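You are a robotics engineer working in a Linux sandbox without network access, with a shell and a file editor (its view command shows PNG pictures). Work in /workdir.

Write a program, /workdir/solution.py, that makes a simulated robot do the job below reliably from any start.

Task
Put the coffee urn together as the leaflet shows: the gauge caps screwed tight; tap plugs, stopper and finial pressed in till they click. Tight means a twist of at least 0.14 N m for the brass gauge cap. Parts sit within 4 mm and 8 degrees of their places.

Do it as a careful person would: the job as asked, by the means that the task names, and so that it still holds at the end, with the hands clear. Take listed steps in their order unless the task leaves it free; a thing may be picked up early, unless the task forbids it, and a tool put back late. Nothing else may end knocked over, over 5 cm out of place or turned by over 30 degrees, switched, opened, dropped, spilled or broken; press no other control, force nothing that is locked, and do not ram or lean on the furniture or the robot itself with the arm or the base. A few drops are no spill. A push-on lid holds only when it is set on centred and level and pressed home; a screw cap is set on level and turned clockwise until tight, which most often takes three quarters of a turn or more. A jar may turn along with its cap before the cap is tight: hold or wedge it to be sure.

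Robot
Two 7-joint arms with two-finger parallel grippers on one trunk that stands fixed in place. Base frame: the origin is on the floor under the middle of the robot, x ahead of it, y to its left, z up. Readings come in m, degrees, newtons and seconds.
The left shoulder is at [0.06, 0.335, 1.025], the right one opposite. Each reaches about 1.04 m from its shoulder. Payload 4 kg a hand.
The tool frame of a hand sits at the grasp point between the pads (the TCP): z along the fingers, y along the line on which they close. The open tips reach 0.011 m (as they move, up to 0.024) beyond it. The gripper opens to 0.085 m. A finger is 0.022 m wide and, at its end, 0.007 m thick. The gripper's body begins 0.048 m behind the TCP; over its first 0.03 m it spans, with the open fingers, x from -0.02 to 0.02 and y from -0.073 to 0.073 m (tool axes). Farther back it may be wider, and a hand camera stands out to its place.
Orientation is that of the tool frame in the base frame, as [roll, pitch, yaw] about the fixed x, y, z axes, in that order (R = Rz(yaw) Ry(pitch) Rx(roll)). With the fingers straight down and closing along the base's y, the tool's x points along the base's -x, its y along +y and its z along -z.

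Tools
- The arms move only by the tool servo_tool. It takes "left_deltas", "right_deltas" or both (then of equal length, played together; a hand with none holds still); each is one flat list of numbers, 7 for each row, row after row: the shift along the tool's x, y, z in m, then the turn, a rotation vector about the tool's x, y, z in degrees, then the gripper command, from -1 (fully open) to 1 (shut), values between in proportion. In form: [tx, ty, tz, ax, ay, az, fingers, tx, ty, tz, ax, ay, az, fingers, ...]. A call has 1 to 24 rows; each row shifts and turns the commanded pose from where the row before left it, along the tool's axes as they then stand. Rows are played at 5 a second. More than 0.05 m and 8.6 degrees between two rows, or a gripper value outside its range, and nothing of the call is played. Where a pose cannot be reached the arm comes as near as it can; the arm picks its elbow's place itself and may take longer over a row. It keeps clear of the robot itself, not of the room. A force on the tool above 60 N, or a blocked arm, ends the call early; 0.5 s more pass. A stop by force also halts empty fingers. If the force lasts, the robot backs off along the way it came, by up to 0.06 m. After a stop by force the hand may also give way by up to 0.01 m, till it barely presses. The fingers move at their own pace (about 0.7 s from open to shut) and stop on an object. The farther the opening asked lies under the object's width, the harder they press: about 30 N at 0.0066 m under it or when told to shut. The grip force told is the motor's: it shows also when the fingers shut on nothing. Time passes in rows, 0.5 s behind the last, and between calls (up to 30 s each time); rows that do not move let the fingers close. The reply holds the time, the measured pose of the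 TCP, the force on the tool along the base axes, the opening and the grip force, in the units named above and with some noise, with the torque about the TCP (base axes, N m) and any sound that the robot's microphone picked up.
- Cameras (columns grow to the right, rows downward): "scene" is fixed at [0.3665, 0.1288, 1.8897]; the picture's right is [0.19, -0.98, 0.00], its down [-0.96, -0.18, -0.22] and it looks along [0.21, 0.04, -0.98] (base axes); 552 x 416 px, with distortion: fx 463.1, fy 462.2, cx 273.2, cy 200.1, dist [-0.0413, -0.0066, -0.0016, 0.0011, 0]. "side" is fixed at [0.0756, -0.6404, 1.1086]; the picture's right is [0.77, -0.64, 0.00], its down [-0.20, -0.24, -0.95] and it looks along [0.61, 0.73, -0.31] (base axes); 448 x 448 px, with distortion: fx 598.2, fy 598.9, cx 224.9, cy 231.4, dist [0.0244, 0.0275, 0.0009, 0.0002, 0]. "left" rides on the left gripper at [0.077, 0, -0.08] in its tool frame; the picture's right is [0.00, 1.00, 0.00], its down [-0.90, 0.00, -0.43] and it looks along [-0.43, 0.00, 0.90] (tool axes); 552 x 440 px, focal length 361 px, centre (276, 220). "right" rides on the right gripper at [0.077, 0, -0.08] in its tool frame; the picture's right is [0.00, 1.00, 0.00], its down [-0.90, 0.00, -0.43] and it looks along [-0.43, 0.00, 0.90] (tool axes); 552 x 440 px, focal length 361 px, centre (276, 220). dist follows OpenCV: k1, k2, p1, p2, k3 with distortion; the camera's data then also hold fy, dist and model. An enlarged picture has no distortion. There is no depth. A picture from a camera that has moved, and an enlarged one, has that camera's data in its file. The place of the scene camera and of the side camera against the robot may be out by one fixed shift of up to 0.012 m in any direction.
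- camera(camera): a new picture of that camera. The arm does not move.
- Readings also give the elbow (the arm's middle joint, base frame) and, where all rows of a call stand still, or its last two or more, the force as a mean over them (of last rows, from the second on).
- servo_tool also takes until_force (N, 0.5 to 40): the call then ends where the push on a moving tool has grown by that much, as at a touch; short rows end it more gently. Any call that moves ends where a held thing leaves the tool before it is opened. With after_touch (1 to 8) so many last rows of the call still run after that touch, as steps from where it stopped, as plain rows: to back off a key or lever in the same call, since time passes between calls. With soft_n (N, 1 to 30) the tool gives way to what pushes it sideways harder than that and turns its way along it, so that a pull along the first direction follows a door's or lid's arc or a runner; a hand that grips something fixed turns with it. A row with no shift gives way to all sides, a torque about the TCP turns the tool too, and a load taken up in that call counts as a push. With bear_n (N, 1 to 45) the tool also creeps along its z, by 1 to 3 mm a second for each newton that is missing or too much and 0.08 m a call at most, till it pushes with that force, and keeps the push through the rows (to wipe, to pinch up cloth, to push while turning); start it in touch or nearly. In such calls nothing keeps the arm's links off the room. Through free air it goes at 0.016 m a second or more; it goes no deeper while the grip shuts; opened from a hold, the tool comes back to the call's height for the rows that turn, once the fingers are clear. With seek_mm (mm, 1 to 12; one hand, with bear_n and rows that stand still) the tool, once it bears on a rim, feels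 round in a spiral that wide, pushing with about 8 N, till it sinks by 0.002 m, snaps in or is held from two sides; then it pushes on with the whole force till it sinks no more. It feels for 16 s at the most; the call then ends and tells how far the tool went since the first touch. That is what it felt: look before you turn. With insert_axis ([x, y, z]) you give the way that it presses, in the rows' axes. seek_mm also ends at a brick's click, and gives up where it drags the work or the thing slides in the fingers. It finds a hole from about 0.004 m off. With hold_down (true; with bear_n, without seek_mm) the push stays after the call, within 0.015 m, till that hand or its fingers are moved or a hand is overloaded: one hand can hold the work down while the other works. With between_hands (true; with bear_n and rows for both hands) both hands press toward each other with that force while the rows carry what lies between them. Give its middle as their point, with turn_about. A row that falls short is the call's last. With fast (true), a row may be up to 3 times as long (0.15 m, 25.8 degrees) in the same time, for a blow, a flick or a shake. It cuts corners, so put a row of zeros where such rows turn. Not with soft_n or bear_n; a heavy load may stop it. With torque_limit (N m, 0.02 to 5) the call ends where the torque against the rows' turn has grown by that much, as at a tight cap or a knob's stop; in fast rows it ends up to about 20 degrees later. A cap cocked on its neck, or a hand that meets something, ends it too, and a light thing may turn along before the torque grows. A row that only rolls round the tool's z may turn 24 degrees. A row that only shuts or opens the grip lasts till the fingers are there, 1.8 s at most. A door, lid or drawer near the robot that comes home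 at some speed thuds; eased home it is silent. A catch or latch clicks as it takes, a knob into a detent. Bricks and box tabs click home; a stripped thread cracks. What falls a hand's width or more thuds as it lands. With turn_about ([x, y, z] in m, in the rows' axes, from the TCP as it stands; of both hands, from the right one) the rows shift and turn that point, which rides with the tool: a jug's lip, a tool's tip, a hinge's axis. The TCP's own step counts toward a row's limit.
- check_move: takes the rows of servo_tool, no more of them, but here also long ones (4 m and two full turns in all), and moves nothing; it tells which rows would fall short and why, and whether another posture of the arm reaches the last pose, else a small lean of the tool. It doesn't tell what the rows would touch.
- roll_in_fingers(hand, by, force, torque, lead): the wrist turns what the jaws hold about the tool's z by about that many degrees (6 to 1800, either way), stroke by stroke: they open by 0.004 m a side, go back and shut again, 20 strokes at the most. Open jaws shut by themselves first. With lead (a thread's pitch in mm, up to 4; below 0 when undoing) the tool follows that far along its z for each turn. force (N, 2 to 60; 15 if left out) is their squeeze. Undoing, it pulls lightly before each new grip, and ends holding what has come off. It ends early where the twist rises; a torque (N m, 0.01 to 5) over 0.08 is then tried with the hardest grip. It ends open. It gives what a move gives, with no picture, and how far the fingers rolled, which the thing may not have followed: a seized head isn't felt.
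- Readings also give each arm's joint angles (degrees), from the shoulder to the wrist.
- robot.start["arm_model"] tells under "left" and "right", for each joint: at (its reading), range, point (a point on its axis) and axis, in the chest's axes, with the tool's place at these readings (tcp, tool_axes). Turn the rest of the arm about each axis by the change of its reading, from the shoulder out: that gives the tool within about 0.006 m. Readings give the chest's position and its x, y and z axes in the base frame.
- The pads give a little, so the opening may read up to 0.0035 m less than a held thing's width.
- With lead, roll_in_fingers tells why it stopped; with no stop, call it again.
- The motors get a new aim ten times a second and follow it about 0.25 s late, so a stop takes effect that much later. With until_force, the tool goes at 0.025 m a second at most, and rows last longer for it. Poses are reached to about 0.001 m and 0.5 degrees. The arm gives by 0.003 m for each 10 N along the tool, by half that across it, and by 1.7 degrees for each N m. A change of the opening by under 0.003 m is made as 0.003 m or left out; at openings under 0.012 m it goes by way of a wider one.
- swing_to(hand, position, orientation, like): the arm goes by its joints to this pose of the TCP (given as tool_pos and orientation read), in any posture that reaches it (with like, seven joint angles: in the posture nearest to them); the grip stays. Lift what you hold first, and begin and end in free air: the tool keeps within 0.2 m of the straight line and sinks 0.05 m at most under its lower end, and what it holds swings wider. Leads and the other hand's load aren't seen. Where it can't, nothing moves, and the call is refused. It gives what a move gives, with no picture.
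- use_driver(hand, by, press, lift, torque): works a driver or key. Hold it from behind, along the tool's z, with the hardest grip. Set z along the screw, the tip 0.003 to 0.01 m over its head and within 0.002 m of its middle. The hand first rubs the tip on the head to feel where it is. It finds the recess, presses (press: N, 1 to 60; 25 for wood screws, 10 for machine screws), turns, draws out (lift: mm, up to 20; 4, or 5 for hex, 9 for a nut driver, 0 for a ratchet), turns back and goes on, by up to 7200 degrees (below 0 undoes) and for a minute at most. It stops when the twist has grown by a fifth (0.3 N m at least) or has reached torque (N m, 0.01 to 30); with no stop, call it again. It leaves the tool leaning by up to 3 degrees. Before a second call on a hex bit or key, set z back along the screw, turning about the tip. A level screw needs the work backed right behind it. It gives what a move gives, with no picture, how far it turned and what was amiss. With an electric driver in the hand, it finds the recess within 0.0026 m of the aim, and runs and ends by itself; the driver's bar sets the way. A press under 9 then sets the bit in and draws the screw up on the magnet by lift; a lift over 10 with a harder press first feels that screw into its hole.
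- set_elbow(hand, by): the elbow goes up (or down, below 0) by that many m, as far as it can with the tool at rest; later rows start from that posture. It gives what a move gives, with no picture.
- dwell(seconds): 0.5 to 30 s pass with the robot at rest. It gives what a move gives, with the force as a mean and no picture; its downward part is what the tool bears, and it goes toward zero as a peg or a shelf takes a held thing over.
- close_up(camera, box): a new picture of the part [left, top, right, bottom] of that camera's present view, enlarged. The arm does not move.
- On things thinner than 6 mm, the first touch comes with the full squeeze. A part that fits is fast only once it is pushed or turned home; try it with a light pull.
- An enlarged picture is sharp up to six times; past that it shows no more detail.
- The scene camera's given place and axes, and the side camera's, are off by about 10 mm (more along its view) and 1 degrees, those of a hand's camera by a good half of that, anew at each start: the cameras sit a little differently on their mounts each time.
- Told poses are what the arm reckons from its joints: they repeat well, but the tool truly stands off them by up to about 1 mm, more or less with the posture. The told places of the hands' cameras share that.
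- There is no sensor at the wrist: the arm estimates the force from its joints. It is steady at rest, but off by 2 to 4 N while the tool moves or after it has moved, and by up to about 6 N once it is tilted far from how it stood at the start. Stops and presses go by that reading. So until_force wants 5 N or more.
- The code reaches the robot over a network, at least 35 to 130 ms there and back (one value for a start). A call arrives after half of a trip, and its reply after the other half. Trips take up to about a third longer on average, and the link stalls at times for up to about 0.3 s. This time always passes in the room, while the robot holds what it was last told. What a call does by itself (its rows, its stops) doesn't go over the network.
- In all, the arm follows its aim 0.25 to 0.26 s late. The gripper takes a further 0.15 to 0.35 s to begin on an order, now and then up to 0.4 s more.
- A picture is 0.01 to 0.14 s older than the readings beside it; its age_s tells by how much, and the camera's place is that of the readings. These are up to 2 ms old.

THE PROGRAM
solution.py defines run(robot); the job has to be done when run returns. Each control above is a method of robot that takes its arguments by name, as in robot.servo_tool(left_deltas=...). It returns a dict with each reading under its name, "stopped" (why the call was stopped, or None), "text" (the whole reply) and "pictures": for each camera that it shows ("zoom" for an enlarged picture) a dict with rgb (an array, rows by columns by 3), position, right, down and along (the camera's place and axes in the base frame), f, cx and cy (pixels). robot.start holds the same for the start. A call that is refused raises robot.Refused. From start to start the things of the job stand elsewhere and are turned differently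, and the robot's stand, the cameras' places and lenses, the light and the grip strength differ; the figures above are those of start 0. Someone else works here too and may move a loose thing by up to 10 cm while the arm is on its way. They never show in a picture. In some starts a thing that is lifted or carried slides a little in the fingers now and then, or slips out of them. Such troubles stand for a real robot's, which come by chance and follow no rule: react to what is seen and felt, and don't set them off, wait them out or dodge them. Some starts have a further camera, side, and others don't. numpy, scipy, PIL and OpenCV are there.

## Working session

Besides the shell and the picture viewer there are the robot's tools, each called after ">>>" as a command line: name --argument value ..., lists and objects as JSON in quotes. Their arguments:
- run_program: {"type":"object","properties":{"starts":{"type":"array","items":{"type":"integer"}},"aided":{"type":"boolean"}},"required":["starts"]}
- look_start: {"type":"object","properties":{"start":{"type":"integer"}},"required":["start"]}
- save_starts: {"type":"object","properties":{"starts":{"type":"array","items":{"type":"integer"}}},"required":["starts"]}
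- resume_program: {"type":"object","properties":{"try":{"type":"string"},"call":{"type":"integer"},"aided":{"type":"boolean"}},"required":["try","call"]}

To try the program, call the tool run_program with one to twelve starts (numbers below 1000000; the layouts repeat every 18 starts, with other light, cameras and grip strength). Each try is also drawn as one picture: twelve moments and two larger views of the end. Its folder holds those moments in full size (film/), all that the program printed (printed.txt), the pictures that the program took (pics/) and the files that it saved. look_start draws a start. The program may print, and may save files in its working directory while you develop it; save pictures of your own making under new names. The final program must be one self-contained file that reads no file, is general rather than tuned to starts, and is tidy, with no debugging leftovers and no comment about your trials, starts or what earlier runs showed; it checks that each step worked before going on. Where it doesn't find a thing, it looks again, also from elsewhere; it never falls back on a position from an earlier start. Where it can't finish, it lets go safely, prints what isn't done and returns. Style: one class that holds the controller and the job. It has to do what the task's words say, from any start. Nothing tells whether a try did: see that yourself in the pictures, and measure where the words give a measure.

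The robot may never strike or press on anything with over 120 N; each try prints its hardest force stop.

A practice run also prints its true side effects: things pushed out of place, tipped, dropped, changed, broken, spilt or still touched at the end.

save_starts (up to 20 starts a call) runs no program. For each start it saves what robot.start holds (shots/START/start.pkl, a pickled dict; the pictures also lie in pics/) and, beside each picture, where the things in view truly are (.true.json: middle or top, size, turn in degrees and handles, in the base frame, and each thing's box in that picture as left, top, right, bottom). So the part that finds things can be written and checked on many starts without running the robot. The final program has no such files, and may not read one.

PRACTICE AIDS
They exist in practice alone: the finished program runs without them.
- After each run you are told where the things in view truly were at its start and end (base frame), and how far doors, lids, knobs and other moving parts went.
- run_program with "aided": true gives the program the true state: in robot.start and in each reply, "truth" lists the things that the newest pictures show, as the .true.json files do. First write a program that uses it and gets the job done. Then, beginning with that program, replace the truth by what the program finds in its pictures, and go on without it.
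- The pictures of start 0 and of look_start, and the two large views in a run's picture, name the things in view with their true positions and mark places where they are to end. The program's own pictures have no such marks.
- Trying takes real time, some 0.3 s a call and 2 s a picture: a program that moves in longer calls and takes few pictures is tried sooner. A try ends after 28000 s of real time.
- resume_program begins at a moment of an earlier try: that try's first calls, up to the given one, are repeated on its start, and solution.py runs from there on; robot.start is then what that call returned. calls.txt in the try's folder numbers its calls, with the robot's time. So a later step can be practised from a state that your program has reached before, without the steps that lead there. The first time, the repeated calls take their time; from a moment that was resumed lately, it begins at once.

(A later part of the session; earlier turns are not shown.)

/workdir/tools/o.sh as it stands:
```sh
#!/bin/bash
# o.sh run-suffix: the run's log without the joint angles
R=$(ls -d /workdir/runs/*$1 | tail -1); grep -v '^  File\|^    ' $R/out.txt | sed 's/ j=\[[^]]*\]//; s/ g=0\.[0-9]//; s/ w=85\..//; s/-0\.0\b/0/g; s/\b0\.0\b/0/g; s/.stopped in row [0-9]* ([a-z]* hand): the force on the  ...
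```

>>> run_program --starts '[129,134,135,136,137]' --aided true

```text
start 129: the program ran to its end; ended at 949 s after 538 calls; force stops 0; side effects: none; picture: runs/057_start129/film.png
truly, at the start (base frame, m): inner coffee pot middle [0.767, 0.283, 0.78], turned -97.0 degrees; brass filter basket middle [0.746, 0.465, 0.75], turned -83.0 degrees; water spreader middle [0.554, 0.45, 0.733], turned -66.0 degrees; domed urn lid middle [0.847, -0.133, 0.765], turned -87.0 degrees; urn drip tray middle [0.553, 0.281, 0.73], turned -93.0 degrees; black drip grid middle [0.645, 0.3, 0.734], turned -90.0 degrees; gauge glass middle [0.651, -0.047, 0.777], turned -89.0 degrees; orange gauge seal middle [0.56, -0.052, 0.724], turned -119.0 degrees; gauge glass middle [0.652, -0.094, 0.777], turned -89.0 degrees; orange gauge seal middle [0.519, -0.081, 0.724], turned -83.0 degrees; brass finial middle [0.712, -0.086, 0.738], turned -114.0 degrees; brass gauge cap middle [0.533, -0.16, 0.734], turned -80.0 degrees; blue tap plug middle [0.652, -0.144, 0.748], turned -89.0 degrees; brass gauge cap middle [0.653, -0.276, 0.734], turned -96.0 degrees; red tap plug middle [0.653, -0.2, 0.748], turned -89.0 degrees; black filler stopper middle [0.524, -0.211, 0.734], turned -90.0 degrees
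truly, at the end (base frame, m): inner coffee pot middle [0.717, 0.11, 0.87], turned -113.0 degrees; brass filter basket middle [0.717, 0.111, 0.915], turned -111.0 degrees; water spreader middle [0.717, 0.11, 0.936], turned -96.0 degrees; domed urn lid middle [0.718, 0.11, 0.955], turned -72.0 degrees; urn drip tray middle [0.566, 0.11, 0.734], turned 90.0 degrees; black drip grid middle [0.567, 0.109, 0.742], turned -91.0 degrees; gauge glass middle [0.623, 0.15, 0.875], turned -75.0 degrees; orange gauge seal middle [0.623, 0.15, 0.919], turned -113.0 degrees; gauge glass middle [0.623, 0.069, 0.875], turned -75.0 degrees; orange gauge seal middle [0.623, 0.07, 0.919], turned -76.0 degrees; brass finial middle [0.718, 0.11, 1.009], turned -101.0 degrees; brass gauge cap middle [0.623, 0.07, 0.92], turned -80.0 degrees; blue tap plug middle [0.567, 0.15, 0.831], turned -90.0 degrees; brass gauge cap middle [0.623, 0.15, 0.92], turned -63.0 degrees; red tap plug middle [0.567, 0.07, 0.831], turned -93.0 degrees; black filler stopper middle [0.717, 0.011, 0.908], turned 15.0 degrees
Trying again: the tray is not where it was.
The coffee urn is put together.
spent {'servo_tool': (295, 237), 'swing_to': (13, 17), 'check_move': (71, 19), 'camera': (132, 64), 'close_up': (23, 27), 'roll_in_fingers': (4, 85)} 624 cpu 137

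start 134: the program ran to its end; ended at 1116 s after 690 calls; force stops 0; side effects: none; picture: runs/057_start134/film.png
truly, at the start (base frame, m): inner coffee pot middle [0.823, 0.293, 0.78], turned -86.0 degrees; brass filter basket middle [0.755, 0.476, 0.75], turned -88.0 degrees; water spreader middle [0.562, 0.452, 0.733], turned -114.0 degrees; domed urn lid middle [0.835, -0.16, 0.765], turned -78.0 degrees; urn drip tray middle [0.546, 0.305, 0.73], turned -85.0 degrees; black drip grid middle [0.693, 0.281, 0.734], turned -101.0 degrees; gauge glass middle [0.626, -0.119, 0.777], turned -87.0 degrees; orange gauge seal middle [0.51, -0.063, 0.724], turned -103.0 degrees; gauge glass middle [0.629, -0.166, 0.777], turned -87.0 degrees; orange gauge seal middle [0.596, -0.05, 0.724], turned -78.0 degrees; brass finial middle [0.726, -0.046, 0.738], turned -88.0 degrees; brass gauge cap middle [0.673, -0.045, 0.734], turned -116.0 degrees; blue tap plug middle [0.631, -0.216, 0.748], turned -87.0 degrees; brass gauge cap middle [0.534, -0.138, 0.734], turned -62.0 degrees; red tap plug middle [0.635, -0.272, 0.748], turned -87.0 degrees; black filler stopper middle [0.519, -0.238, 0.734], turned -110.0 degrees
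truly, at the end (base frame, m): inner coffee pot middle [0.717, 0.11, 0.87], turned -102.0 degrees; brass filter basket middle [0.716, 0.11, 0.915], turned -118.0 degrees; water spreader middle [0.717, 0.11, 0.936], turned -145.0 degrees; domed urn lid middle [0.718, 0.11, 0.955], turned -63.0 degrees; urn drip tray middle [0.567, 0.11, 0.734], turned -90.0 degrees; black drip grid middle [0.567, 0.11, 0.742], turned -90.0 degrees; gauge glass middle [0.624, 0.07, 0.875], turned -78.0 degrees; orange gauge seal middle [0.624, 0.07, 0.919], turned 146.0 degrees; gauge glass middle [0.623, 0.15, 0.875], turned -62.0 degrees; orange gauge seal middle [0.623, 0.149, 0.919], turned -105.0 degrees; brass finial middle [0.718, 0.11, 1.009], turned -88.0 degrees; brass gauge cap middle [0.623, 0.07, 0.92], turned -86.0 degrees; blue tap plug middle [0.567, 0.15, 0.831], turned -90.0 degrees; brass gauge cap middle [0.623, 0.15, 0.92], turned -46.0 degrees; red tap plug middle [0.567, 0.07, 0.831], turned -90.0 degrees; black filler stopper middle [0.717, 0.011, 0.908], turned -95.0 degrees
Trying again: the seal got stuck on the end of the glass.
Trying again: the seal has to be taken anew.
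Trying again: the seal got stuck on the end of the glass.
Trying again: the seal has to be taken anew.
Trying again: the seal got stuck on the end of the glass.
Trying again: the seal has to be taken anew.
Trying again: the seal got stuck on the end of the glass.
Trying again: the seal has to be taken anew.
The coffee urn is put together.
spent {'servo_tool': (388, 328), 'swing_to': (13, 15), 'check_move': (87, 21), 'camera': (156, 77), 'close_up': (41, 28), 'dwell': (1, 0), 'roll_in_fingers': (4, 88)} 712 cpu 111

start 135: the program ran to its end; ended at 707 s after 502 calls; force stops 0; side effects: urn cap0 on the floor; picture: runs/057_start135/film.png
truly, at the start (base frame, m): inner coffee pot middle [0.892, 0.181, 0.78], turned -109.0 degrees; brass filter basket middle [0.739, 0.495, 0.75], turned -88.0 degrees; water spreader middle [0.598, 0.432, 0.733], turned -101.0 degrees; domed urn lid middle [0.754, -0.252, 0.765], turned -92.0 degrees; urn drip tray middle [0.549, 0.292, 0.73], turned -88.0 degrees; black drip grid middle [0.722, 0.32, 0.734], turned -65.0 degrees; gauge glass middle [0.621, -0.101, 0.777], turned -93.0 degrees; orange gauge seal middle [0.552, -0.04, 0.724], turned -90.0 degrees; gauge glass middle [0.618, -0.147, 0.777], turned -93.0 degrees; orange gauge seal middle [0.653, -0.045, 0.724], turned -109.0 degrees; brass finial middle [0.833, -0.039, 0.738], turned -72.0 degrees; brass gauge cap middle [0.598, -0.04, 0.734], turned -74.0 degrees; blue tap plug middle [0.615, -0.197, 0.748], turned -93.0 degrees; brass gauge cap middle [0.533, -0.178, 0.734], turned -64.0 degrees; red tap plug middle [0.612, -0.253, 0.748], turned -93.0 degrees; black filler stopper middle [0.571, -0.315, 0.734], turned -85.0 degrees
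truly, at the end (base frame, m): inner coffee pot middle [0.892, 0.181, 0.78], turned -109.0 degrees; brass filter basket middle [0.739, 0.495, 0.75], turned -88.0 degrees; water spreader middle [0.598, 0.432, 0.733], turned -101.0 degrees; domed urn lid middle [0.754, -0.252, 0.765], turned -92.0 degrees; urn drip tray middle [0.566, 0.11, 0.734], turned -90.0 degrees; black drip grid middle [0.567, 0.109, 0.742], turned -89.0 degrees; gauge glass middle [0.623, 0.149, 0.875], turned -95.0 degrees; orange gauge seal middle [0.623, 0.15, 0.919], turned -95.0 degrees; gauge glass middle [0.623, 0.069, 0.875], turned -75.0 degrees; orange gauge seal middle [0.622, 0.069, 0.919], turned -105.0 degrees; brass finial middle [0.833, -0.039, 0.738], turned -72.0 degrees; brass gauge cap middle [0.21, -0.462, 0.014], turned 142.0 degrees; blue tap plug middle [0.567, 0.15, 0.831], turned -90.0 degrees; brass gauge cap middle [0.623, 0.15, 0.92], turned -33.0 degrees; red tap plug middle [0.567, 0.07, 0.831], turned -90.0 degrees; black filler stopper middle [0.571, -0.315, 0.734], turned -85.0 degrees
Trying again: the right hand did not get where it should: stopped in row 1 (right hand): the held thing left the tool; the commanded pose is now the measured one.
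Trying again: the right hand did not get where it should: stopped in row 8 (right hand): the held thing left the tool; the commanded pose is now the measured one.
Trying again: the cap has slipped out of the fingers.
Stopped: the cap is nowhere to be seen. Not done: cap, stopper, pot, basket, spreader, lid, finial.
spent {'servo_tool': (212, 192), 'swing_to': (12, 17), 'check_move': (80, 23), 'camera': (114, 58), 'close_up': (82, 40), 'roll_in_fingers': (2, 59)} 577 cpu 141

start 136: the program ran to its end; ended at 1035 s after 623 calls; force stops 0; side effects: none; picture: runs/057_start136/film.png
truly, at the start (base frame, m): inner coffee pot middle [0.772, 0.288, 0.78], turned -89.0 degrees; brass filter basket middle [0.717, 0.455, 0.75], turned -104.0 degrees; water spreader middle [0.571, 0.436, 0.733], turned -111.0 degrees; domed urn lid middle [0.875, -0.152, 0.765], turned -76.0 degrees; urn drip tray middle [0.549, 0.293, 0.73], turned -90.0 degrees; black drip grid middle [0.645, 0.294, 0.734], turned -84.0 degrees; gauge glass middle [0.611, -0.095, 0.777], turned -77.0 degrees; orange gauge seal middle [0.567, -0.032, 0.724], turned -79.0 degrees; gauge glass middle [0.621, -0.141, 0.777], turned -77.0 degrees; orange gauge seal middle [0.635, -0.031, 0.724], turned -83.0 degrees; brass finial middle [0.705, -0.051, 0.738], turned -66.0 degrees; brass gauge cap middle [0.515, -0.166, 0.734], turned -85.0 degrees; blue tap plug middle [0.632, -0.19, 0.748], turned -77.0 degrees; brass gauge cap middle [0.521, -0.234, 0.734], turned -92.0 degrees; red tap plug middle [0.644, -0.244, 0.748], turned -77.0 degrees; black filler stopper middle [0.673, -0.309, 0.734], turned -116.0 degrees
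truly, at the end (base frame, m): inner coffee pot middle [0.717, 0.11, 0.87], turned -104.0 degrees; brass filter basket middle [0.717, 0.11, 0.915], turned -135.0 degrees; water spreader middle [0.717, 0.11, 0.936], turned -142.0 degrees; domed urn lid middle [0.717, 0.109, 0.955], turned -62.0 degrees; urn drip tray middle [0.566, 0.11, 0.734], turned -90.0 degrees; black drip grid middle [0.566, 0.109, 0.742], turned -90.0 degrees; gauge glass middle [0.623, 0.15, 0.875], turned -60.0 degrees; orange gauge seal middle [0.623, 0.15, 0.919], turned -59.0 degrees; gauge glass middle [0.623, 0.07, 0.875], turned -60.0 degrees; brass finial middle [0.717, 0.109, 1.009], turned -69.0 degrees; brass gauge cap middle [0.623, 0.07, 0.92], turned 60.0 degrees; blue tap plug middle [0.567, 0.15, 0.831], turned -90.0 degrees; brass gauge cap middle [0.623, 0.15, 0.92], turned -32.0 degrees; red tap plug middle [0.567, 0.07, 0.831], turned -90.0 degrees; black filler stopper middle [0.717, 0.011, 0.908], turned -41.0 degrees; gauge glass rest middle [0.627, -0.168, 0.732], turned -77.0 degrees
Trying again: the right hand did not get where it should: stopped in row 7 (right hand): the held thing left the tool; the commanded pose is now the measured one.
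Trying again: the cap has slipped out of the fingers.
Trying again: the cap is not where it was.
The coffee urn is put together.
spent {'servo_tool': (314, 281), 'swing_to': (15, 20), 'check_move': (85, 24), 'camera': (147, 74), 'close_up': (57, 33), 'dwell': (1, 1), 'roll_in_fingers': (4, 88)} 690 cpu 130

start 137: the program ran to its end; ended at 1002 s after 570 calls; force stops 0; side effects: none; picture: runs/057_start137/film.png
truly, at the start (base frame, m): inner coffee pot middle [0.774, 0.278, 0.78], turned -87.0 degrees; brass filter basket middle [0.699, 0.459, 0.75], turned -83.0 degrees; water spreader middle [0.566, 0.482, 0.733], turned -101.0 degrees; domed urn lid middle [0.831, -0.251, 0.765], turned -114.0 degrees; urn drip tray middle [0.544, 0.32, 0.73], turned -79.0 degrees; black drip grid middle [0.651, 0.293, 0.734], turned -90.0 degrees; gauge glass middle [0.648, -0.155, 0.777], turned -94.0 degrees; orange gauge seal middle [0.553, -0.051, 0.724], turned -108.0 degrees; gauge glass middle [0.644, -0.202, 0.777], turned -94.0 degrees; orange gauge seal middle [0.553, -0.098, 0.724], turned -72.0 degrees; brass finial middle [0.738, -0.122, 0.738], turned -57.0 degrees; brass gauge cap middle [0.645, -0.064, 0.734], turned -103.0 degrees; blue tap plug middle [0.641, -0.252, 0.748], turned -94.0 degrees; brass gauge cap middle [0.563, -0.153, 0.734], turned -120.0 degrees; red tap plug middle [0.636, -0.307, 0.748], turned -94.0 degrees; black filler stopper middle [0.537, -0.267, 0.734], turned -51.0 degrees
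truly, at the end (base frame, m): inner coffee pot middle [0.719, 0.111, 0.87], turned -103.0 degrees; brass filter basket middle [0.718, 0.111, 0.915], turned -110.0 degrees; water spreader middle [0.719, 0.11, 0.936], turned -130.0 degrees; domed urn lid middle [0.718, 0.11, 0.955], turned -83.0 degrees; urn drip tray middle [0.568, 0.109, 0.734], turned -89.0 degrees; black drip grid middle [0.568, 0.109, 0.742], turned -89.0 degrees; gauge glass middle [0.625, 0.069, 0.875], turned -70.0 degrees; orange gauge seal middle [0.623, 0.149, 0.919], turned -89.0 degrees; gauge glass middle [0.623, 0.149, 0.875], turned -59.0 degrees; orange gauge seal middle [0.625, 0.069, 0.919], turned -89.0 degrees; brass finial middle [0.718, 0.11, 1.009], turned -44.0 degrees; brass gauge cap middle [0.624, 0.149, 0.92], turned -88.0 degrees; blue tap plug middle [0.568, 0.148, 0.831], turned -89.0 degrees; brass gauge cap middle [0.625, 0.069, 0.92], turned -104.0 degrees; red tap plug middle [0.569, 0.068, 0.831], turned -89.0 degrees; black filler stopper middle [0.72, 0.012, 0.908], turned 56.0 degrees
Trying again: the seal got stuck on the end of the glass.
Trying again: the seal has to be taken anew.
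The coffee urn is put together.
spent {'servo_tool': (324, 309), 'swing_to': (13, 17), 'check_move': (70, 20), 'camera': (134, 69), 'close_up': (25, 20), 'roll_in_fingers': (4, 87)} 663 cpu 96
```

```bash
cd /workdir; tools/o.sh 057_start135 | awk '/pick cap/{n++} n>=2' | cut -c1-200 | head -40; tools/o.sh 057_start136 | awk '/pick seal/{n++} n>=2' | grep -v "lead\|swing" | cut -c1-170 | head -130
```

```text
   pick cap right 1.33 40.60 45.00 155.00
#322 t=534 r [595.9 -41.2 799.5] e[-0.1 0 0.3][0 -0.1 0.1] F[-1.1 -0.5 0.8] w=41.1  p95
   before [-0.7 -1.4 -0.1] 0.69 | true-est [-0.2 -0.3 -0.9] tilt 0
#324 t=535 r [594.8 -43.0 783.6] e[-0.5 -0.4 -0.5][0 -0.1 0.1] F[-1.7 -0.5 2.4] w=41.1 
#325 t=537 r [594.8 -42.3 759.3] e[-0.5 0.3 0.2][-0.2 0.4 0] F[-3.3 -2.4 2.7] w=40.8 
#326 t=538 r [595.0 -42.4 759.6]  F[-2.9 -2.2 3.1] w=27.9 g=30.7 
#327 t=540 r [596.3 -42.6 799.5] e[1.0 0 0.4][0.3 0.1 0] F[-1.9 -3.1 0.3] w=27.9 g=30.6  p96
   grip 0.71 | true-est [-0.3 -0.6 -1.2] tilt 1
   place 0.95 30.00
#330 t=542 r [602.1 -12.4 875.1] e[-17.4 -80.0 -112.1][0 -0.4 11.3] F[-2.7 -2.0 2.3] w=0 g=18.3 ['stopped in row 8 (right hand): the held thing left the tool; the commanded pose is now the measured on
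Trying again: the right hand did not get where it should: stopped in row 8 (right hand): the held thing left the tool; the commanded pose is now the measured one. p97
Trying again: the cap has slipped out of the fingers.
#333 t=546 r [589.2 107.6 1107.5] e[-1.2 0 0.7][0.2 0 0.2] F[-1.5 -1.2 1.4] ['heard: thud,thud'] p98 p99
   lead cap [632.5 182.5 735.0] 0.27 | true-est [3.7 -21.5 185.0] tilt 0 p100
   lead cap [623.0 69.8 933.9] () () p101
   lead cap [885.1 366.4 733.7] () () p102
   lead cap [911.4 468.7 733.7] 0.08 | true-est [-301.6 -318.7 186.3] tilt 105
#340 t=551 r [480.4 -142.4 1049.3] e[-0.1 0 -0.5][-0.3 -0.2 -0.4] F[-2.3 -1.4 1.2]  p103 p104
   examined cap [633.0 170.6 749.5] 94.00 (0.00 0.00) False | true-est [-10.0 -20.6 170.5] tilt 94
#344 t=555 r [720.1 -151.1 1069.4] e[-0.4 1.3 -0.4][-0.1 0.2 0.3] F[-3.0 -2.8 0.2]  p105 p106
   lead cap [733.1 28.5 906.4] 0.17 | true-est [-114.5 101.7 13.6] tilt 120 p107
   lead cap [701.7 27.8 910.2] 0.17 | true-est [-67.7 135.4 9.8] tilt 60 p108
   lead cap [681.2 37.4 906.4] 0.16 | true-est [-60.4 95.0 13.6] tilt 75 p109
   lead cap [770.7 48.2 906.4] 0.22 | true-est [-127.9 95.2 13.6] tilt 60
#351 t=560 r [590.3 107.5 1107.6] e[-0.1 -0.1 0.8][0.1 -0.1 0] F[-3.4 -4.2 0.3]  p110 p111
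   examined cap [759.9 65.9 898.5] 117.53 (0.38 0.01) False | true-est [-136.9 84.1 21.5] tilt 118
#355 t=565 r [570.9 -167.9 1096.8] e[0.5 -0.5 0][0.2 -0.2 0] F[-2.7 -1.7 2.6]  p112 p113
   examined cap [711.4 29.0 929.4] 122.74 (0.27 0.14) True | true-est [-88.4 121.0 -9.4] tilt 123
#359 t=571 r [745.3 37.2 1083.8] e[-0.3 0.3 -2.0][-0.2 0.5 0.1] F[-3.6 -1.7 2.3]  p114 p115
   examined cap [752.0 57.5 901.4] 121.26 (0.34 0.02) False | true-est [-129.0 92.5 18.6] tilt 121
#362 t=574 r [726.8 25.3 1120.6] e[-0.3 0 0.6][0 -0.2 -0.1] F[-3.6 -2.4 0.7] 
#363 t=578 rswing [469.8 -270.5 1120.0] e[-0.2 -0.5 0][-0.1 -0.1 0.2] F[-1.6 -1.7 2.2] 
#365 t=581 l [589.6 111.7 1111.4] e[-0.2 -0.4 -0.8][0.3 0 0.2] F[-1.0 1.1 0.2]  p116 p117
   lead cap [625.0 167.5 735.0] 0.26 | true-est [-4.2 -35.1 185.0] tilt 30 p118
   lead cap [623.0 69.8 933.9] () () p119
   lead cap [911.5 465.8 733.6] 0.05 | true-est [-303.9 -318.0 186.4] tilt 90 p120
   lead cap [888.1 381.0 733.6] () ()
#372 t=586 l [570.2 387.0 1101.8] e[0.4 -0.1 -0.4][-0.2 0.1 -0.3] F[0.2 0.4 -0.3]  p121 p122
   examined cap [617.8 178.9 739.3] 23.81 (0.54 0.02) True | true-est [5.2 -28.9 180.7] tilt 24
#376 t=589 l [721.5 372.3 1075.3] e[1.1 0.2 0.1][-0.2 -0.2 0] F[-0.9 0.3 0]  p123 p124
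   pick seal right 9.78 31.70 30.00 158.00
#259 t=389 r [632.8 -31.9 786.6] e[-0.3 -0.7 -0.5][-0.2 0 -0.1] F[-0.8 -2.2 1.1] w=31.9  p82
   before [0.5 0 -0.1] 0.85 | true-est [0.6 -0.2 0.1] tilt 0
#261 t=390 r [633.3 -31.7 772.3] e[-0.3 -0.5 0.3][-0.2 0 -0.1] F[-0.1 -1.8 1.7] w=31.9 
#262 t=392 r [633.6 -31.2 746.1] e[0 0 -0.9][0.3 0.1 -0.1] F[-0.3 -2.3 0.5] w=31.9 
#263 t=393 r [634.3 -30.5 746.3]  F[-0.7 -1.9 0.7] w=14.1 g=3.5 
#264 t=395 r [633.4 -31.6 787.6] e[-0.2 -0.4 0.6][0.3 0.1 -0.1] F[0.3 -1.9 0.1] w=14.1 g=3.5  p83
   grip 0.66 | true-est [0.4 0.3 0.4] tilt 0
   place 13.00 30.00
#267 t=400 r [621.1 70.3 976.4] e[-1.0 0.9 -0.6][-0.5 -0.1 0.4] F[-0.4 -2.5 0.5] w=14.1 g=3.8  p84
   grip 0.67 | true-est [0.6 -0.4 0.6] tilt 0
   base urn [-0.4 -0.1 0] 0.08 0.65
#269 t=402 r [622.4 69.6 959.5] e[0.6 0.3 -0.5][-0.1 0.2 -0.1] F[-1.0 -1.9 0.2] w=14.1 g=3.7  p85
   grip 0.67 | true-est [0.4 0.1 0.5] tilt 0
   base urn [0.3 0.2 -0.1] 0.08 0.65
#271 t=403 r [621.8 69.2 958.1] e[-0.2 -0.2 0.2][0.2 -0.2 -0.1] F[-0.9 -1.2 0.7] w=14.1 g=3.7 
#272 t=404 r [622.0 69.4 953.9] e[0 0 -0.5][-0.1 0.2 0.4] F[-0.8 -0.7 0.1] w=14.1 g=3.5 
#273 t=405 r [622.1 69.5 954.1]  F[-0.9 -0.7 0.1] w=17.2 g=1.2 
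#274 t=408 r [622.3 69.6 941.9] e[0.3 0.2 0.5][0.2 -0.1 -0.1] F[1.8 -0.2 1.3] w=18.1 g=4.6 
   height 0.00 | true-est [0.4 0 0.1] tilt 3
#275 t=409 r [622.2 69.5 941.8]  F[1.4 -0.3 0.6] w=26.0 
#276 t=411 r [622.4 69.5 950.9] e[0.4 0.1 0][0.2 -0.2 -0.1] F[1.9 -1.2 0.1] w=26.0 
#277 t=412 r [622.4 69.5 950.8]  F[2.1 -1.2 0.2] w=14.7 
   free 14.70 | true-est [0.7 0.2 0.1] tilt 0
#278 t=413 r [622.4 69.4 950.8]  F[1.8 -0.9 0.1] w=26.0 
#279 t=415 r [621.7 69.9 993.7] e[-0.7 0.5 0.9][0 0 0] F[1.9 -1.5 -0.7] w=26.0  p86
#281 t=418 r [526.8 15.5 1008.4] e[0.5 0.4 -0.3][-0.2 0.2 0.1] F[1.3 -1.3 0.8] w=26.0  p87
   seated seal [0.2 0.3 0] 0.78 0.81 | true-est [0.5 -0.1 0.1] tilt 0 at [-94.0 -40.0 199.0] z [195.0 204.0] yaw -75.0
#284 t=420 r [571.8 -170.3 1113.9] e[-0.5 -0.9 0.1][0.1 -0.2 0] F[-0.1 -1.2 0.1]  p88
   pick cap right 1.09 40.60 15.00 155.00
#287 t=424 r [508.9 -167.6 797.1] e[-1.0 -0.5 -0.6][-0.1 0.1 0.2] F[-0.2 -1.8 1.0] w=41.2  p89
   before [0.2 -0.3 -0.2] 0.72 | true-est [1.0 0.3 0.6] tilt 0
#289 t=425 r [510.3 -167.0 783.2] e[0.3 0.4 0.6][-0.1 0 0.2] F[0.3 -1.5 0.4] w=41.2 
#290 t=427 r [510.2 -167.9 757.8] e[0.2 -0.5 0.2][-0.1 0 -0.3] F[-0.4 -0.6 1.2] w=41.2 
#291 t=428 r [510.2 -168.0 757.9]  F[-0.3 -0.7 1.5] w=27.5 g=32.7 
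#292 t=430 r [510.4 -167.2 798.1] e[0.4 0.2 0.5][0 0 0.1] F[0.9 -1.7 -0.2] w=27.5 g=32.5  p90
   grip 0.70 | true-est [0.6 0.1 0.4] tilt 0
   place 1.01 45.00
#295 t=433 r [551.2 -46.8 807.2] e[-68.0 -193.6 -179.7][-0.1 0 -18.3] F[0.2 -2.0 -1.0] w=0 g=18.9 ['stopped in row 7 (right hand): the held thing left the tool; the comma
Trying again: the right hand did not get where it should: stopped in row 7 (right hand): the held thing left the tool; the commanded pose is now the measured one. p91
Trying again: the cap has slipped out of the fingers.
#298 t=437 r [591.8 106.0 1123.3] e[-0.5 0.4 -0.5][0.2 0.1 -0.2] F[0.9 -2.5 -0.2]  p92 p93
#307 t=441 r [592.5 105.4 1124.4] e[0.2 -0.2 0.6][-0.1 -0.2 0.2] F[1.1 -1.8 -0.4]  p99 p100
   examined cap [901.0 499.6 744.9] 101.05 (0.43 0.55) False | true-est [-367.0 -626.6 -10.9] tilt 11
#311 t=444 r [592.3 105.6 1122.8] e[0 0 -1.0][-0.1 -0.2 0.2] F[2.2 -1.5 0.3]  p101 p102
   examined cap [927.2 481.2 733.3] 90.00 (0.19 0.11) True | true-est [-393.2 -608.2 0.7] tilt 0
   pick cap right 1.69 40.60 -15.00 155.00
#315 t=450 r [511.9 -232.8 797.9] e[-4.3 -0.3 0.1][0.1 0.4 -0.3] F[0.4 -0.1 0.8] w=40.7  p103
   before [0 0 -0.2] 0.71 | true-est [0.8 -0.5 0.6] tilt 0
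#318 t=453 r [516.7 -232.8 782.2] e[0.5 -0.3 -0.4][-0.3 0 -0.3] F[0.1 -0.9 0.9] w=40.7 
#319 t=455 r [515.7 -232.1 757.9] e[-0.5 0.4 0.3][0.1 -0.3 0.2] F[0 -1.3 -0.2] w=40.7 
#320 t=456 r [516.0 -231.8 758.0]  F[-0.2 -1.9 -0.5] w=27.3 g=32.0 
#321 t=458 r [516.5 -232.8 797.9] e[0.3 -0.3 0.3][0.2 0.3 0.1] F[0.2 -1.2 1.2] w=27.3 g=33.6  p104
   grip 0.70 | true-est [1.3 -0.1 0.6] tilt 1
   place 1.07 45.00
#324 t=464 r [619.4 146.5 986.2] e[0.4 0 -0.7][0 -0.1 0.2] F[0.9 -2.2 -0.6] w=27.3 g=32.9  p105
   grip 0.64 | true-est [0.4 0.2 0.3] tilt 0
   base urn [-0.1 0 0.5] 0.05 0.76
#326 t=466 r [618.9 146.8 970.1] e[-0.1 0.3 -0.2][0 -0.1 -0.3] F[0.4 -1.7 -0.6] w=27.3 g=32.9  p106
   grip 0.67 | true-est [0.9 -0.1 0.4] tilt 0
   base urn [0 -0.1 -0.4] 0.09 0.77
#328 t=468 r [618.4 146.1 968.3] e[-0.6 -0.3 0.4][-0.3 0.2 0.2] F[0.3 -1.8 -0.9] w=27.3 g=32.7 
#329 t=469 r [619.5 147.0 955.3] e[0.5 0.6 -0.6][0.3 0.1 -0.2] F[0.9 -2.7 -0.4] w=27.3 g=32.8 
#330 t=470 r [618.9 146.4 948.3] e[-0.1 0 1.9][0.1 -0.4 -0.2] F[1.9 -1.6 2.7] w=27.3 g=33.0 
   height 0.39 | true-est [0.8 0.3 0.2] tilt 0
#331 t=471 r [619.1 146.4 947.1]  F[0.6 -2.7 1.0] w=34.4 
#332 t=473 r [618.6 145.9 988.6] e[-0.5 -0.5 -0.5][0 0 0] F[0 -0.6 -1.5] w=34.4  p107
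#334 t=476 r [541.3 67.6 1003.8] e[-0.2 0.1 0.2][0 -0.1 -0.1] F[-0.3 -1.5 -0.5] w=34.4  p108
   seated cap [0.1 0.2 1.2] 0.75 0.77 | true-est [0.8 0.1 -0.6] tilt 0 at [-94.0 40.0 204.0] z [190.0 218.0] yaw -31.0
#336 t=478 r [542.2 67.6 1120.7] e[0.9 0 0.7][0 0 0.1] F[0.5 -2.3 0.5] w=34.4 
#339 t=484 l [622.0 149.9 987.8] e[-0.1 0.2 0.6][0 -0.2 0.2] F[1.1 0.4 1.3] w=39.9  p109
   base urn [0.8 0.3 0.6] -0.09 0.76
#341 t=485 l [623.4 149.6 968.1] e[0.7 -0.5 0.3][0.1 -0.1 -0.3] F[1.0 0 3.2] w=39.9 
#342 t=487 l [622.3 150.2 947.4] e[-0.4 0.1 -0.4][-0.1 0.2 0] F[0.7 0.6 2.3] w=39.9 
#343 t=552 l [623.4 149.4 943.3]  F[-0.5 0 1.1] w=42.0 ['fingers rolled: 920.0','strokes: 6']
#344 t=580 l [622.9 149.6 942.8]  F[0.3 0.9 0.8] w=42.4 ['fingers rolled: 144.0','strokes: 3','stopped: the twist at the wrist rose to the torque asked for']
#345 t=580 l [622.9 149.7 942.9]  F[0.3 0.8 0.7] w=42.4 
#346 t=582 l [622.5 149.4 984.9] e[-0.4 -0.3 0][-0.1 -0.1 0] F[0.1 -0.6 2.0] w=42.4 
#347 t=584 l [606.9 154.7 1120.6] e[-0.6 0.3 0.6][0 0 0] F[-0.2 -0.5 1.2] w=42.4 
#350 t=592 r [573.5 -169.0 1113.3] e[1.2 0.4 -0.5][0 0.2 -0.4] F[-0.6 -3.0 -0.5]  p110 p111
#358 t=597 r [723.2 -154.5 1086.4] e[-0.8 -0.1 -0.2][0.3 0.1 0.2] F[0 -0.7 0.2]  p116 p117
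   examined cap [536.9 -127.2 747.8] 102.99 (0.45 0.38) False | true-est [-2.9 0.2 -13.8] tilt 13
#362 t=602 r [739.2 29.9 1102.8] e[0.1 -0.1 -0.1][0 0.1 -0.3] F[0.5 -1.9 0.6]  p118 p119
   examined cap [671.0 52.1 917.5] 56.29 (0.38 0.01) True | true-est [-48.0 97.9 2.5] tilt 56
#366 t=605 r [739.1 30.0 1102.6] e[0 0 -0.3][-0.4 -0.3 0.1] F[0.5 -1.5 0.8]  p120 p121
   examined cap [673.9 49.9 917.4] 55.66 (0.33 0.01) True | true-est [-50.9 100.1 2.6] tilt 56
#370 t=610 r [592.1 105.4 1124.5] e[-0.2 -0.2 0.7][0.3 0.1 0] F[0.3 -0.4 -0.6]  p122 p123
#379 t=615 r [484.4 -143.9 1066.0] e[0.4 0.5 -0.6][0 -0.4 0.2] F[1.2 -0.6 0.7]  p129 p130
   examined cap [616.7 176.8 749.8] 24.21 (0.56 -0.00) True | true-est [6.3 -26.8 170.2] tilt 24
#383 t=620 r [593.8 105.5 1122.7] e[1.5 -0.1 -1.1][0.2 0.4 -0.3] F[0.4 -0.5 0.6]  p131 p132
   examined cap [897.8 495.0 738.2] 79.58 (0.31 0.32) True | true-est [-274.8 -345.0 181.8] tilt 80
   pick cap left 147.16 40.60 5.11 60.00
   ! lean 79.58 final False w 27.60 world 42.99
#388 t=633 l [887.9 500.9 793.3] e[-0.2 -0.1 2.8][0 -0.2 0] F[-2.0 -0.9 6.2] w=42.4  p133
   before [-5.0 -8.1 0] 0.00 | true-est [-271.9 -339.0 181.8] tilt 80
Trying again: the cap is not where it was.
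#391 t=637 l [572.6 387.2 1085.9] e[0.8 0.4 -1.8][-0.1 0.2 0.1] F[0.4 1.0 1.8]  p134 p135
#399 t=643 l [592.3 110.9 1097.5] e[0.5 -0.9 -0.2][-0.1 0.3 0] F[0 0.3 1.4]  p140 p141
   examined cap [686.9 177.0 917.7] 54.23 (0.27 0.02) False | true-est [-63.9 -27.0 2.3] tilt 54
#403 t=646 l [592.1 112.5 1097.9] e[0.3 0.7 0.2][0.3 -0.1 0] F[0.1 0.6 1.9]  p142 p143
   examined cap [686.8 177.0 917.8] 54.07 (0.26 0.01) False | true-est [-63.8 -27.0 2.2] tilt 54
#407 t=652 l [720.6 372.8 1060.5] e[-0.7 1.0 -0.2][-0.5 -0.1 0] F[0.1 0.5 0.1]  p144 p145
   examined cap [706.1 173.8 905.2] 57.00 (0.15 0.35) False | true-est [-83.1 -23.8 14.8] tilt 57
#411 t=658 l [592.2 110.2 1096.4] e[0.4 -1.6 -1.3][0.3 0 0.4] F[-0.4 -0.1 2.0]  p146 p147
#419 t=662 l [591.9 112.0 1097.5] e[0.1 0.2 -0.2][0.3 0 -0.1] F[-0.4 0 1.7]  p152 p153
   examined cap [534.6 -126.4 733.3] 90.00 (0.64 0.59) True | true-est [-0.6 -0.6 0.7] tilt 0
   pick cap right 15.42 40.60 -7.99 135.00
   ! lean 90.00 final True w 27.60 world 45.00
#422 t=665 l [591.8 112.4 1119.9] e[-0.1 0.4 -0.1][-0.1 0 -0.1] F[0.7 0.1 1.1] 
#425 t=673 r [532.3 -150.2 785.6] e[0.8 -1.5 -0.8][-0.1 -0.2 -0.2] F[0.7 -1.0 0] w=40.7  p154
   before [-0.8 0.2 0.3] 0.70 | true-est [0.2 -0.8 0.3] tilt 0
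#427 t=674 r [531.0 -148.7 771.9] e[0.4 -0.1 0.2][0.1 0.1 0.1] F[0 -1.8 1.0] w=40.7 
#428 t=676 r [530.3 -148.5 746.7] e[-0.3 0.1 0][0.1 0.1 0.1] F[-0.6 -2.1 1.0] w=40.7 
#429 t=677 r [530.3 -148.5 746.8]  F[-0.8 -2.0 1.2] w=27.3 g=33.1 
#430 t=680 r [530.3 -148.8 787.4] e[-0.3 -0.2 0.7][0.1 0.1 0.1] F[0.1 -4.0 0.2] w=27.3 g=32.5  p155
   grip 0.63 | true-est [0.6 -0.5 -0.2] tilt 0
   place 0.75 45.00
#434 t=687 r [613.9 62.9 983.8] e[0.7 2.1 -1.9][-0.5 -0.2 -0.4] F[0.4 -2.6 -0.6] w=27.3 g=32.3  p156
   grip 0.67 | true-est [0.9 0.4 -0.2] tilt 3
   base urn [-0.6 -0.1 -0.6] 0.12 0.73
#436 t=689 r [613.0 59.7 968.3] e[-0.2 -1.1 0.2][0.1 0.2 0] F[-1.6 -1.9 0.7] w=27.3 g=32.6  p157
   grip 0.72 | true-est [1.1 0.1 0.3] tilt 3
   base urn [-0.1 -0.3 -0.2] 0.08 0.74
#438 t=691 r [613.5 60.9 966.1] e[0.4 0.5 0.1][-0.2 -0.2 0.1] F[-0.3 -2.4 -0.3] w=27.3 g=32.6 
#439 t=692 r [613.5 60.4 953.3] e[0.4 0 -0.7][0.2 0.2 0] F[1.4 -0.9 0.7] w=27.3 g=32.3 
#440 t=693 r [613.0 60.4 947.0] e[-0.1 0 2.5][0.2 0.1 0.1] F[0.3 -0.7 4.8] w=27.3 g=33.0 
   height 1.02 | true-est [1.1 0.4 -0.4] tilt 0
#441 t=694 r [613.0 60.5 947.0] e[-0.1 0.1 0][0.1 0.1 0.1] F[0.6 -0.3 2.4] w=27.3 g=32.8 
#442 t=696 r [613.0 60.4 947.0]  F[0.3 -0.4 1.7] w=34.4 
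#443 t=698 r [612.7 60.7 990.1] e[-0.3 0.3 1.1][0 0 0] F[0.4 -0.4 1.3] w=34.4  p158
```

```bash
cd /workdir; tools/o.sh 057_start136 | awk '/#295/{f=1} /#422/{f=0} f' | grep "lead\|exam\|^#" | cut -c1-110 | sed 's/ e\[.*F\[[^]]*\]//' | head -70; python3 tools/pv.py 057_start136 92 110 111 117 132 133 c=3 s=1
```

```text
#295 t=433 r [551.2 -46.8 807.2] w=0 g=18.9 ['stopped in
#298 t=437 r [591.8 106.0 1123.3]  p92 p93
   lead cap [622.2 149.8 933.4] () () p94
   lead cap [622.3 69.8 933.4] () () p95
   lead cap [949.5 477.5 732.2] 0.11 | true-est [-402.3 -611.1 1.8] tilt 15 p96
   lead cap [905.6 483.3 732.2] 0.14 | true-est [-389.2 -614.7 1.8] tilt 0 p97
   lead cap [914.4 401.5 732.2] 0.06 | true-est [-391.4 -528.5 1.8] tilt 30 p98
   lead cap [888.1 316.7 732.2] () ()
#307 t=441 r [592.5 105.4 1124.4]  p99 p100
   examined cap [901.0 499.6 744.9] 101.05 (0.43 0.55) False | true-est [-367.0 -626.6 -10.9] tilt 11
#311 t=444 r [592.3 105.6 1122.8]  p101 p102
   examined cap [927.2 481.2 733.3] 90.00 (0.19 0.11) True | true-est [-393.2 -608.2 0.7] tilt 0
#315 t=450 r [511.9 -232.8 797.9] w=40.7  p103
#318 t=453 r [516.7 -232.8 782.2] w=40.7 
#319 t=455 r [515.7 -232.1 757.9] w=40.7 
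#320 t=456 r [516.0 -231.8 758.0]  F[-0.2 -1.9 -0.5] w=27.3 g=32.0 
#321 t=458 r [516.5 -232.8 797.9] w=27.3 g=33.6  p104
#324 t=464 r [619.4 146.5 986.2] w=27.3 g=32.9  p105
#326 t=466 r [618.9 146.8 970.1] w=27.3 g=32.9  p106
#328 t=468 r [618.4 146.1 968.3] w=27.3 g=32.7 
#329 t=469 r [619.5 147.0 955.3] w=27.3 g=32.8 
#330 t=470 r [618.9 146.4 948.3] w=27.3 g=33.0 
#331 t=471 r [619.1 146.4 947.1]  F[0.6 -2.7 1.0] w=34.4 
#332 t=473 r [618.6 145.9 988.6] w=34.4  p107
#334 t=476 r [541.3 67.6 1003.8] w=34.4  p108
#336 t=478 r [542.2 67.6 1120.7] w=34.4 
#337 t=480 rswing [469.4 -270.4 1119.8] w=34.4 
#339 t=484 l [622.0 149.9 987.8] w=39.9  p109
#341 t=485 l [623.4 149.6 968.1] w=39.9 
#342 t=487 l [622.3 150.2 947.4] w=39.9 
#343 t=552 l [623.4 149.4 943.3]  F[-0.5 0 1.1] w=42.0 ['fingers rolled: 920.0','strokes: 6']
#344 t=580 l [622.9 149.6 942.8]  F[0.3 0.9 0.8] w=42.4 ['fingers rolled: 144.0','strokes: 3','stopped: the tw
#345 t=580 l [622.9 149.7 942.9]  F[0.3 0.8 0.7] w=42.4 
#346 t=582 l [622.5 149.4 984.9] w=42.4 
#347 t=584 l [606.9 154.7 1120.6] w=42.4 
#348 t=590 lswing [469.7 410.6 1120.6] w=42.4 
#350 t=592 r [573.5 -169.0 1113.3]  p110 p111
   lead cap [532.5 -127.5 733.6] 0.42 | true-est [3.7 -1.7 0.4] tilt 0 p112
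   lead cap [670.3 39.0 904.7] 0.16 | true-est [-47.3 91.2 15.3] tilt 60 p113
   lead cap [690.8 29.7 904.7] 0.14 | true-est [-67.8 102.7 15.3] tilt 60 p114
   lead cap [653.5 53.9 904.7] 0.24 | true-est [-48.1 91.7 15.3] tilt 60 p115
   lead cap [724.4 27.8 904.7] 0.14 | true-est [-86.0 106.8 15.3] tilt 120
#358 t=597 r [723.2 -154.5 1086.4]  p116 p117
   examined cap [536.9 -127.2 747.8] 102.99 (0.45 0.38) False | true-est [-2.9 0.2 -13.8] tilt 13
#362 t=602 r [739.2 29.9 1102.8]  p118 p119
   examined cap [671.0 52.1 917.5] 56.29 (0.38 0.01) True | true-est [-48.0 97.9 2.5] tilt 56
#366 t=605 r [739.1 30.0 1102.6]  p120 p121
   examined cap [673.9 49.9 917.4] 55.66 (0.33 0.01) True | true-est [-50.9 100.1 2.6] tilt 56
#370 t=610 r [592.1 105.4 1124.5]  p122 p123
   lead cap [622.5 167.5 733.6] 0.29 | true-est [2.7 -19.7 186.4] tilt 30 p124
   lead cap [622.7 70.0 934.1] () () p125
   lead cap [949.5 477.5 732.2] 0.11 | true-est [-335.3 -320.9 187.8] tilt 75 p126
   lead cap [905.6 486.3 732.2] 0.13 | true-est [-302.4 -340.7 187.8] tilt 90 p127
   lead cap [891.0 319.6 732.2] () () p128
   lead cap [920.2 413.1 732.2] 0.06 | true-est [-303.8 -254.3 187.8] tilt 60
#379 t=615 r [484.4 -143.9 1066.0]  p129 p130
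   examined cap [616.7 176.8 749.8] 24.21 (0.56 -0.00) True | true-est [6.3 -26.8 170.2] tilt 24
#383 t=620 r [593.8 105.5 1122.7]  p131 p132
   examined cap [897.8 495.0 738.2] 79.58 (0.31 0.32) True | true-est [-274.8 -345.0 181.8] tilt 80
#386 t=628 rswing [470.1 -270.4 1120.1] 
#388 t=633 l [887.9 500.9 793.3] w=42.4  p133
#391 t=637 l [572.6 387.2 1085.9]  p134 p135
   lead cap [920.0 302.5 733.6] () () p136
   lead cap [677.6 183.7 904.2] 0.17 | true-est [-48.0 -49.1 15.8] tilt 135 p137
   lead cap [696.8 193.8 908.3] 0.14 | true-est [-71.6 -26.2 11.7] tilt 120 p138
   lead cap [658.9 170.7 904.2] 0.20 | true-est [-51.3 -9.7 15.8] tilt 120 p139
   lead cap [720.5 193.1 904.2] 0.15 | true-est [-108.5 -56.3 15.8] tilt 60
#399 t=643 l [592.3 110.9 1097.5]  p140 p141
   examined cap [686.9 177.0 917.7] 54.23 (0.27 0.02) False | true-est [-63.9 -27.0 2.3] tilt 54
#403 t=646 l [592.1 112.5 1097.9]  p142 p143
```

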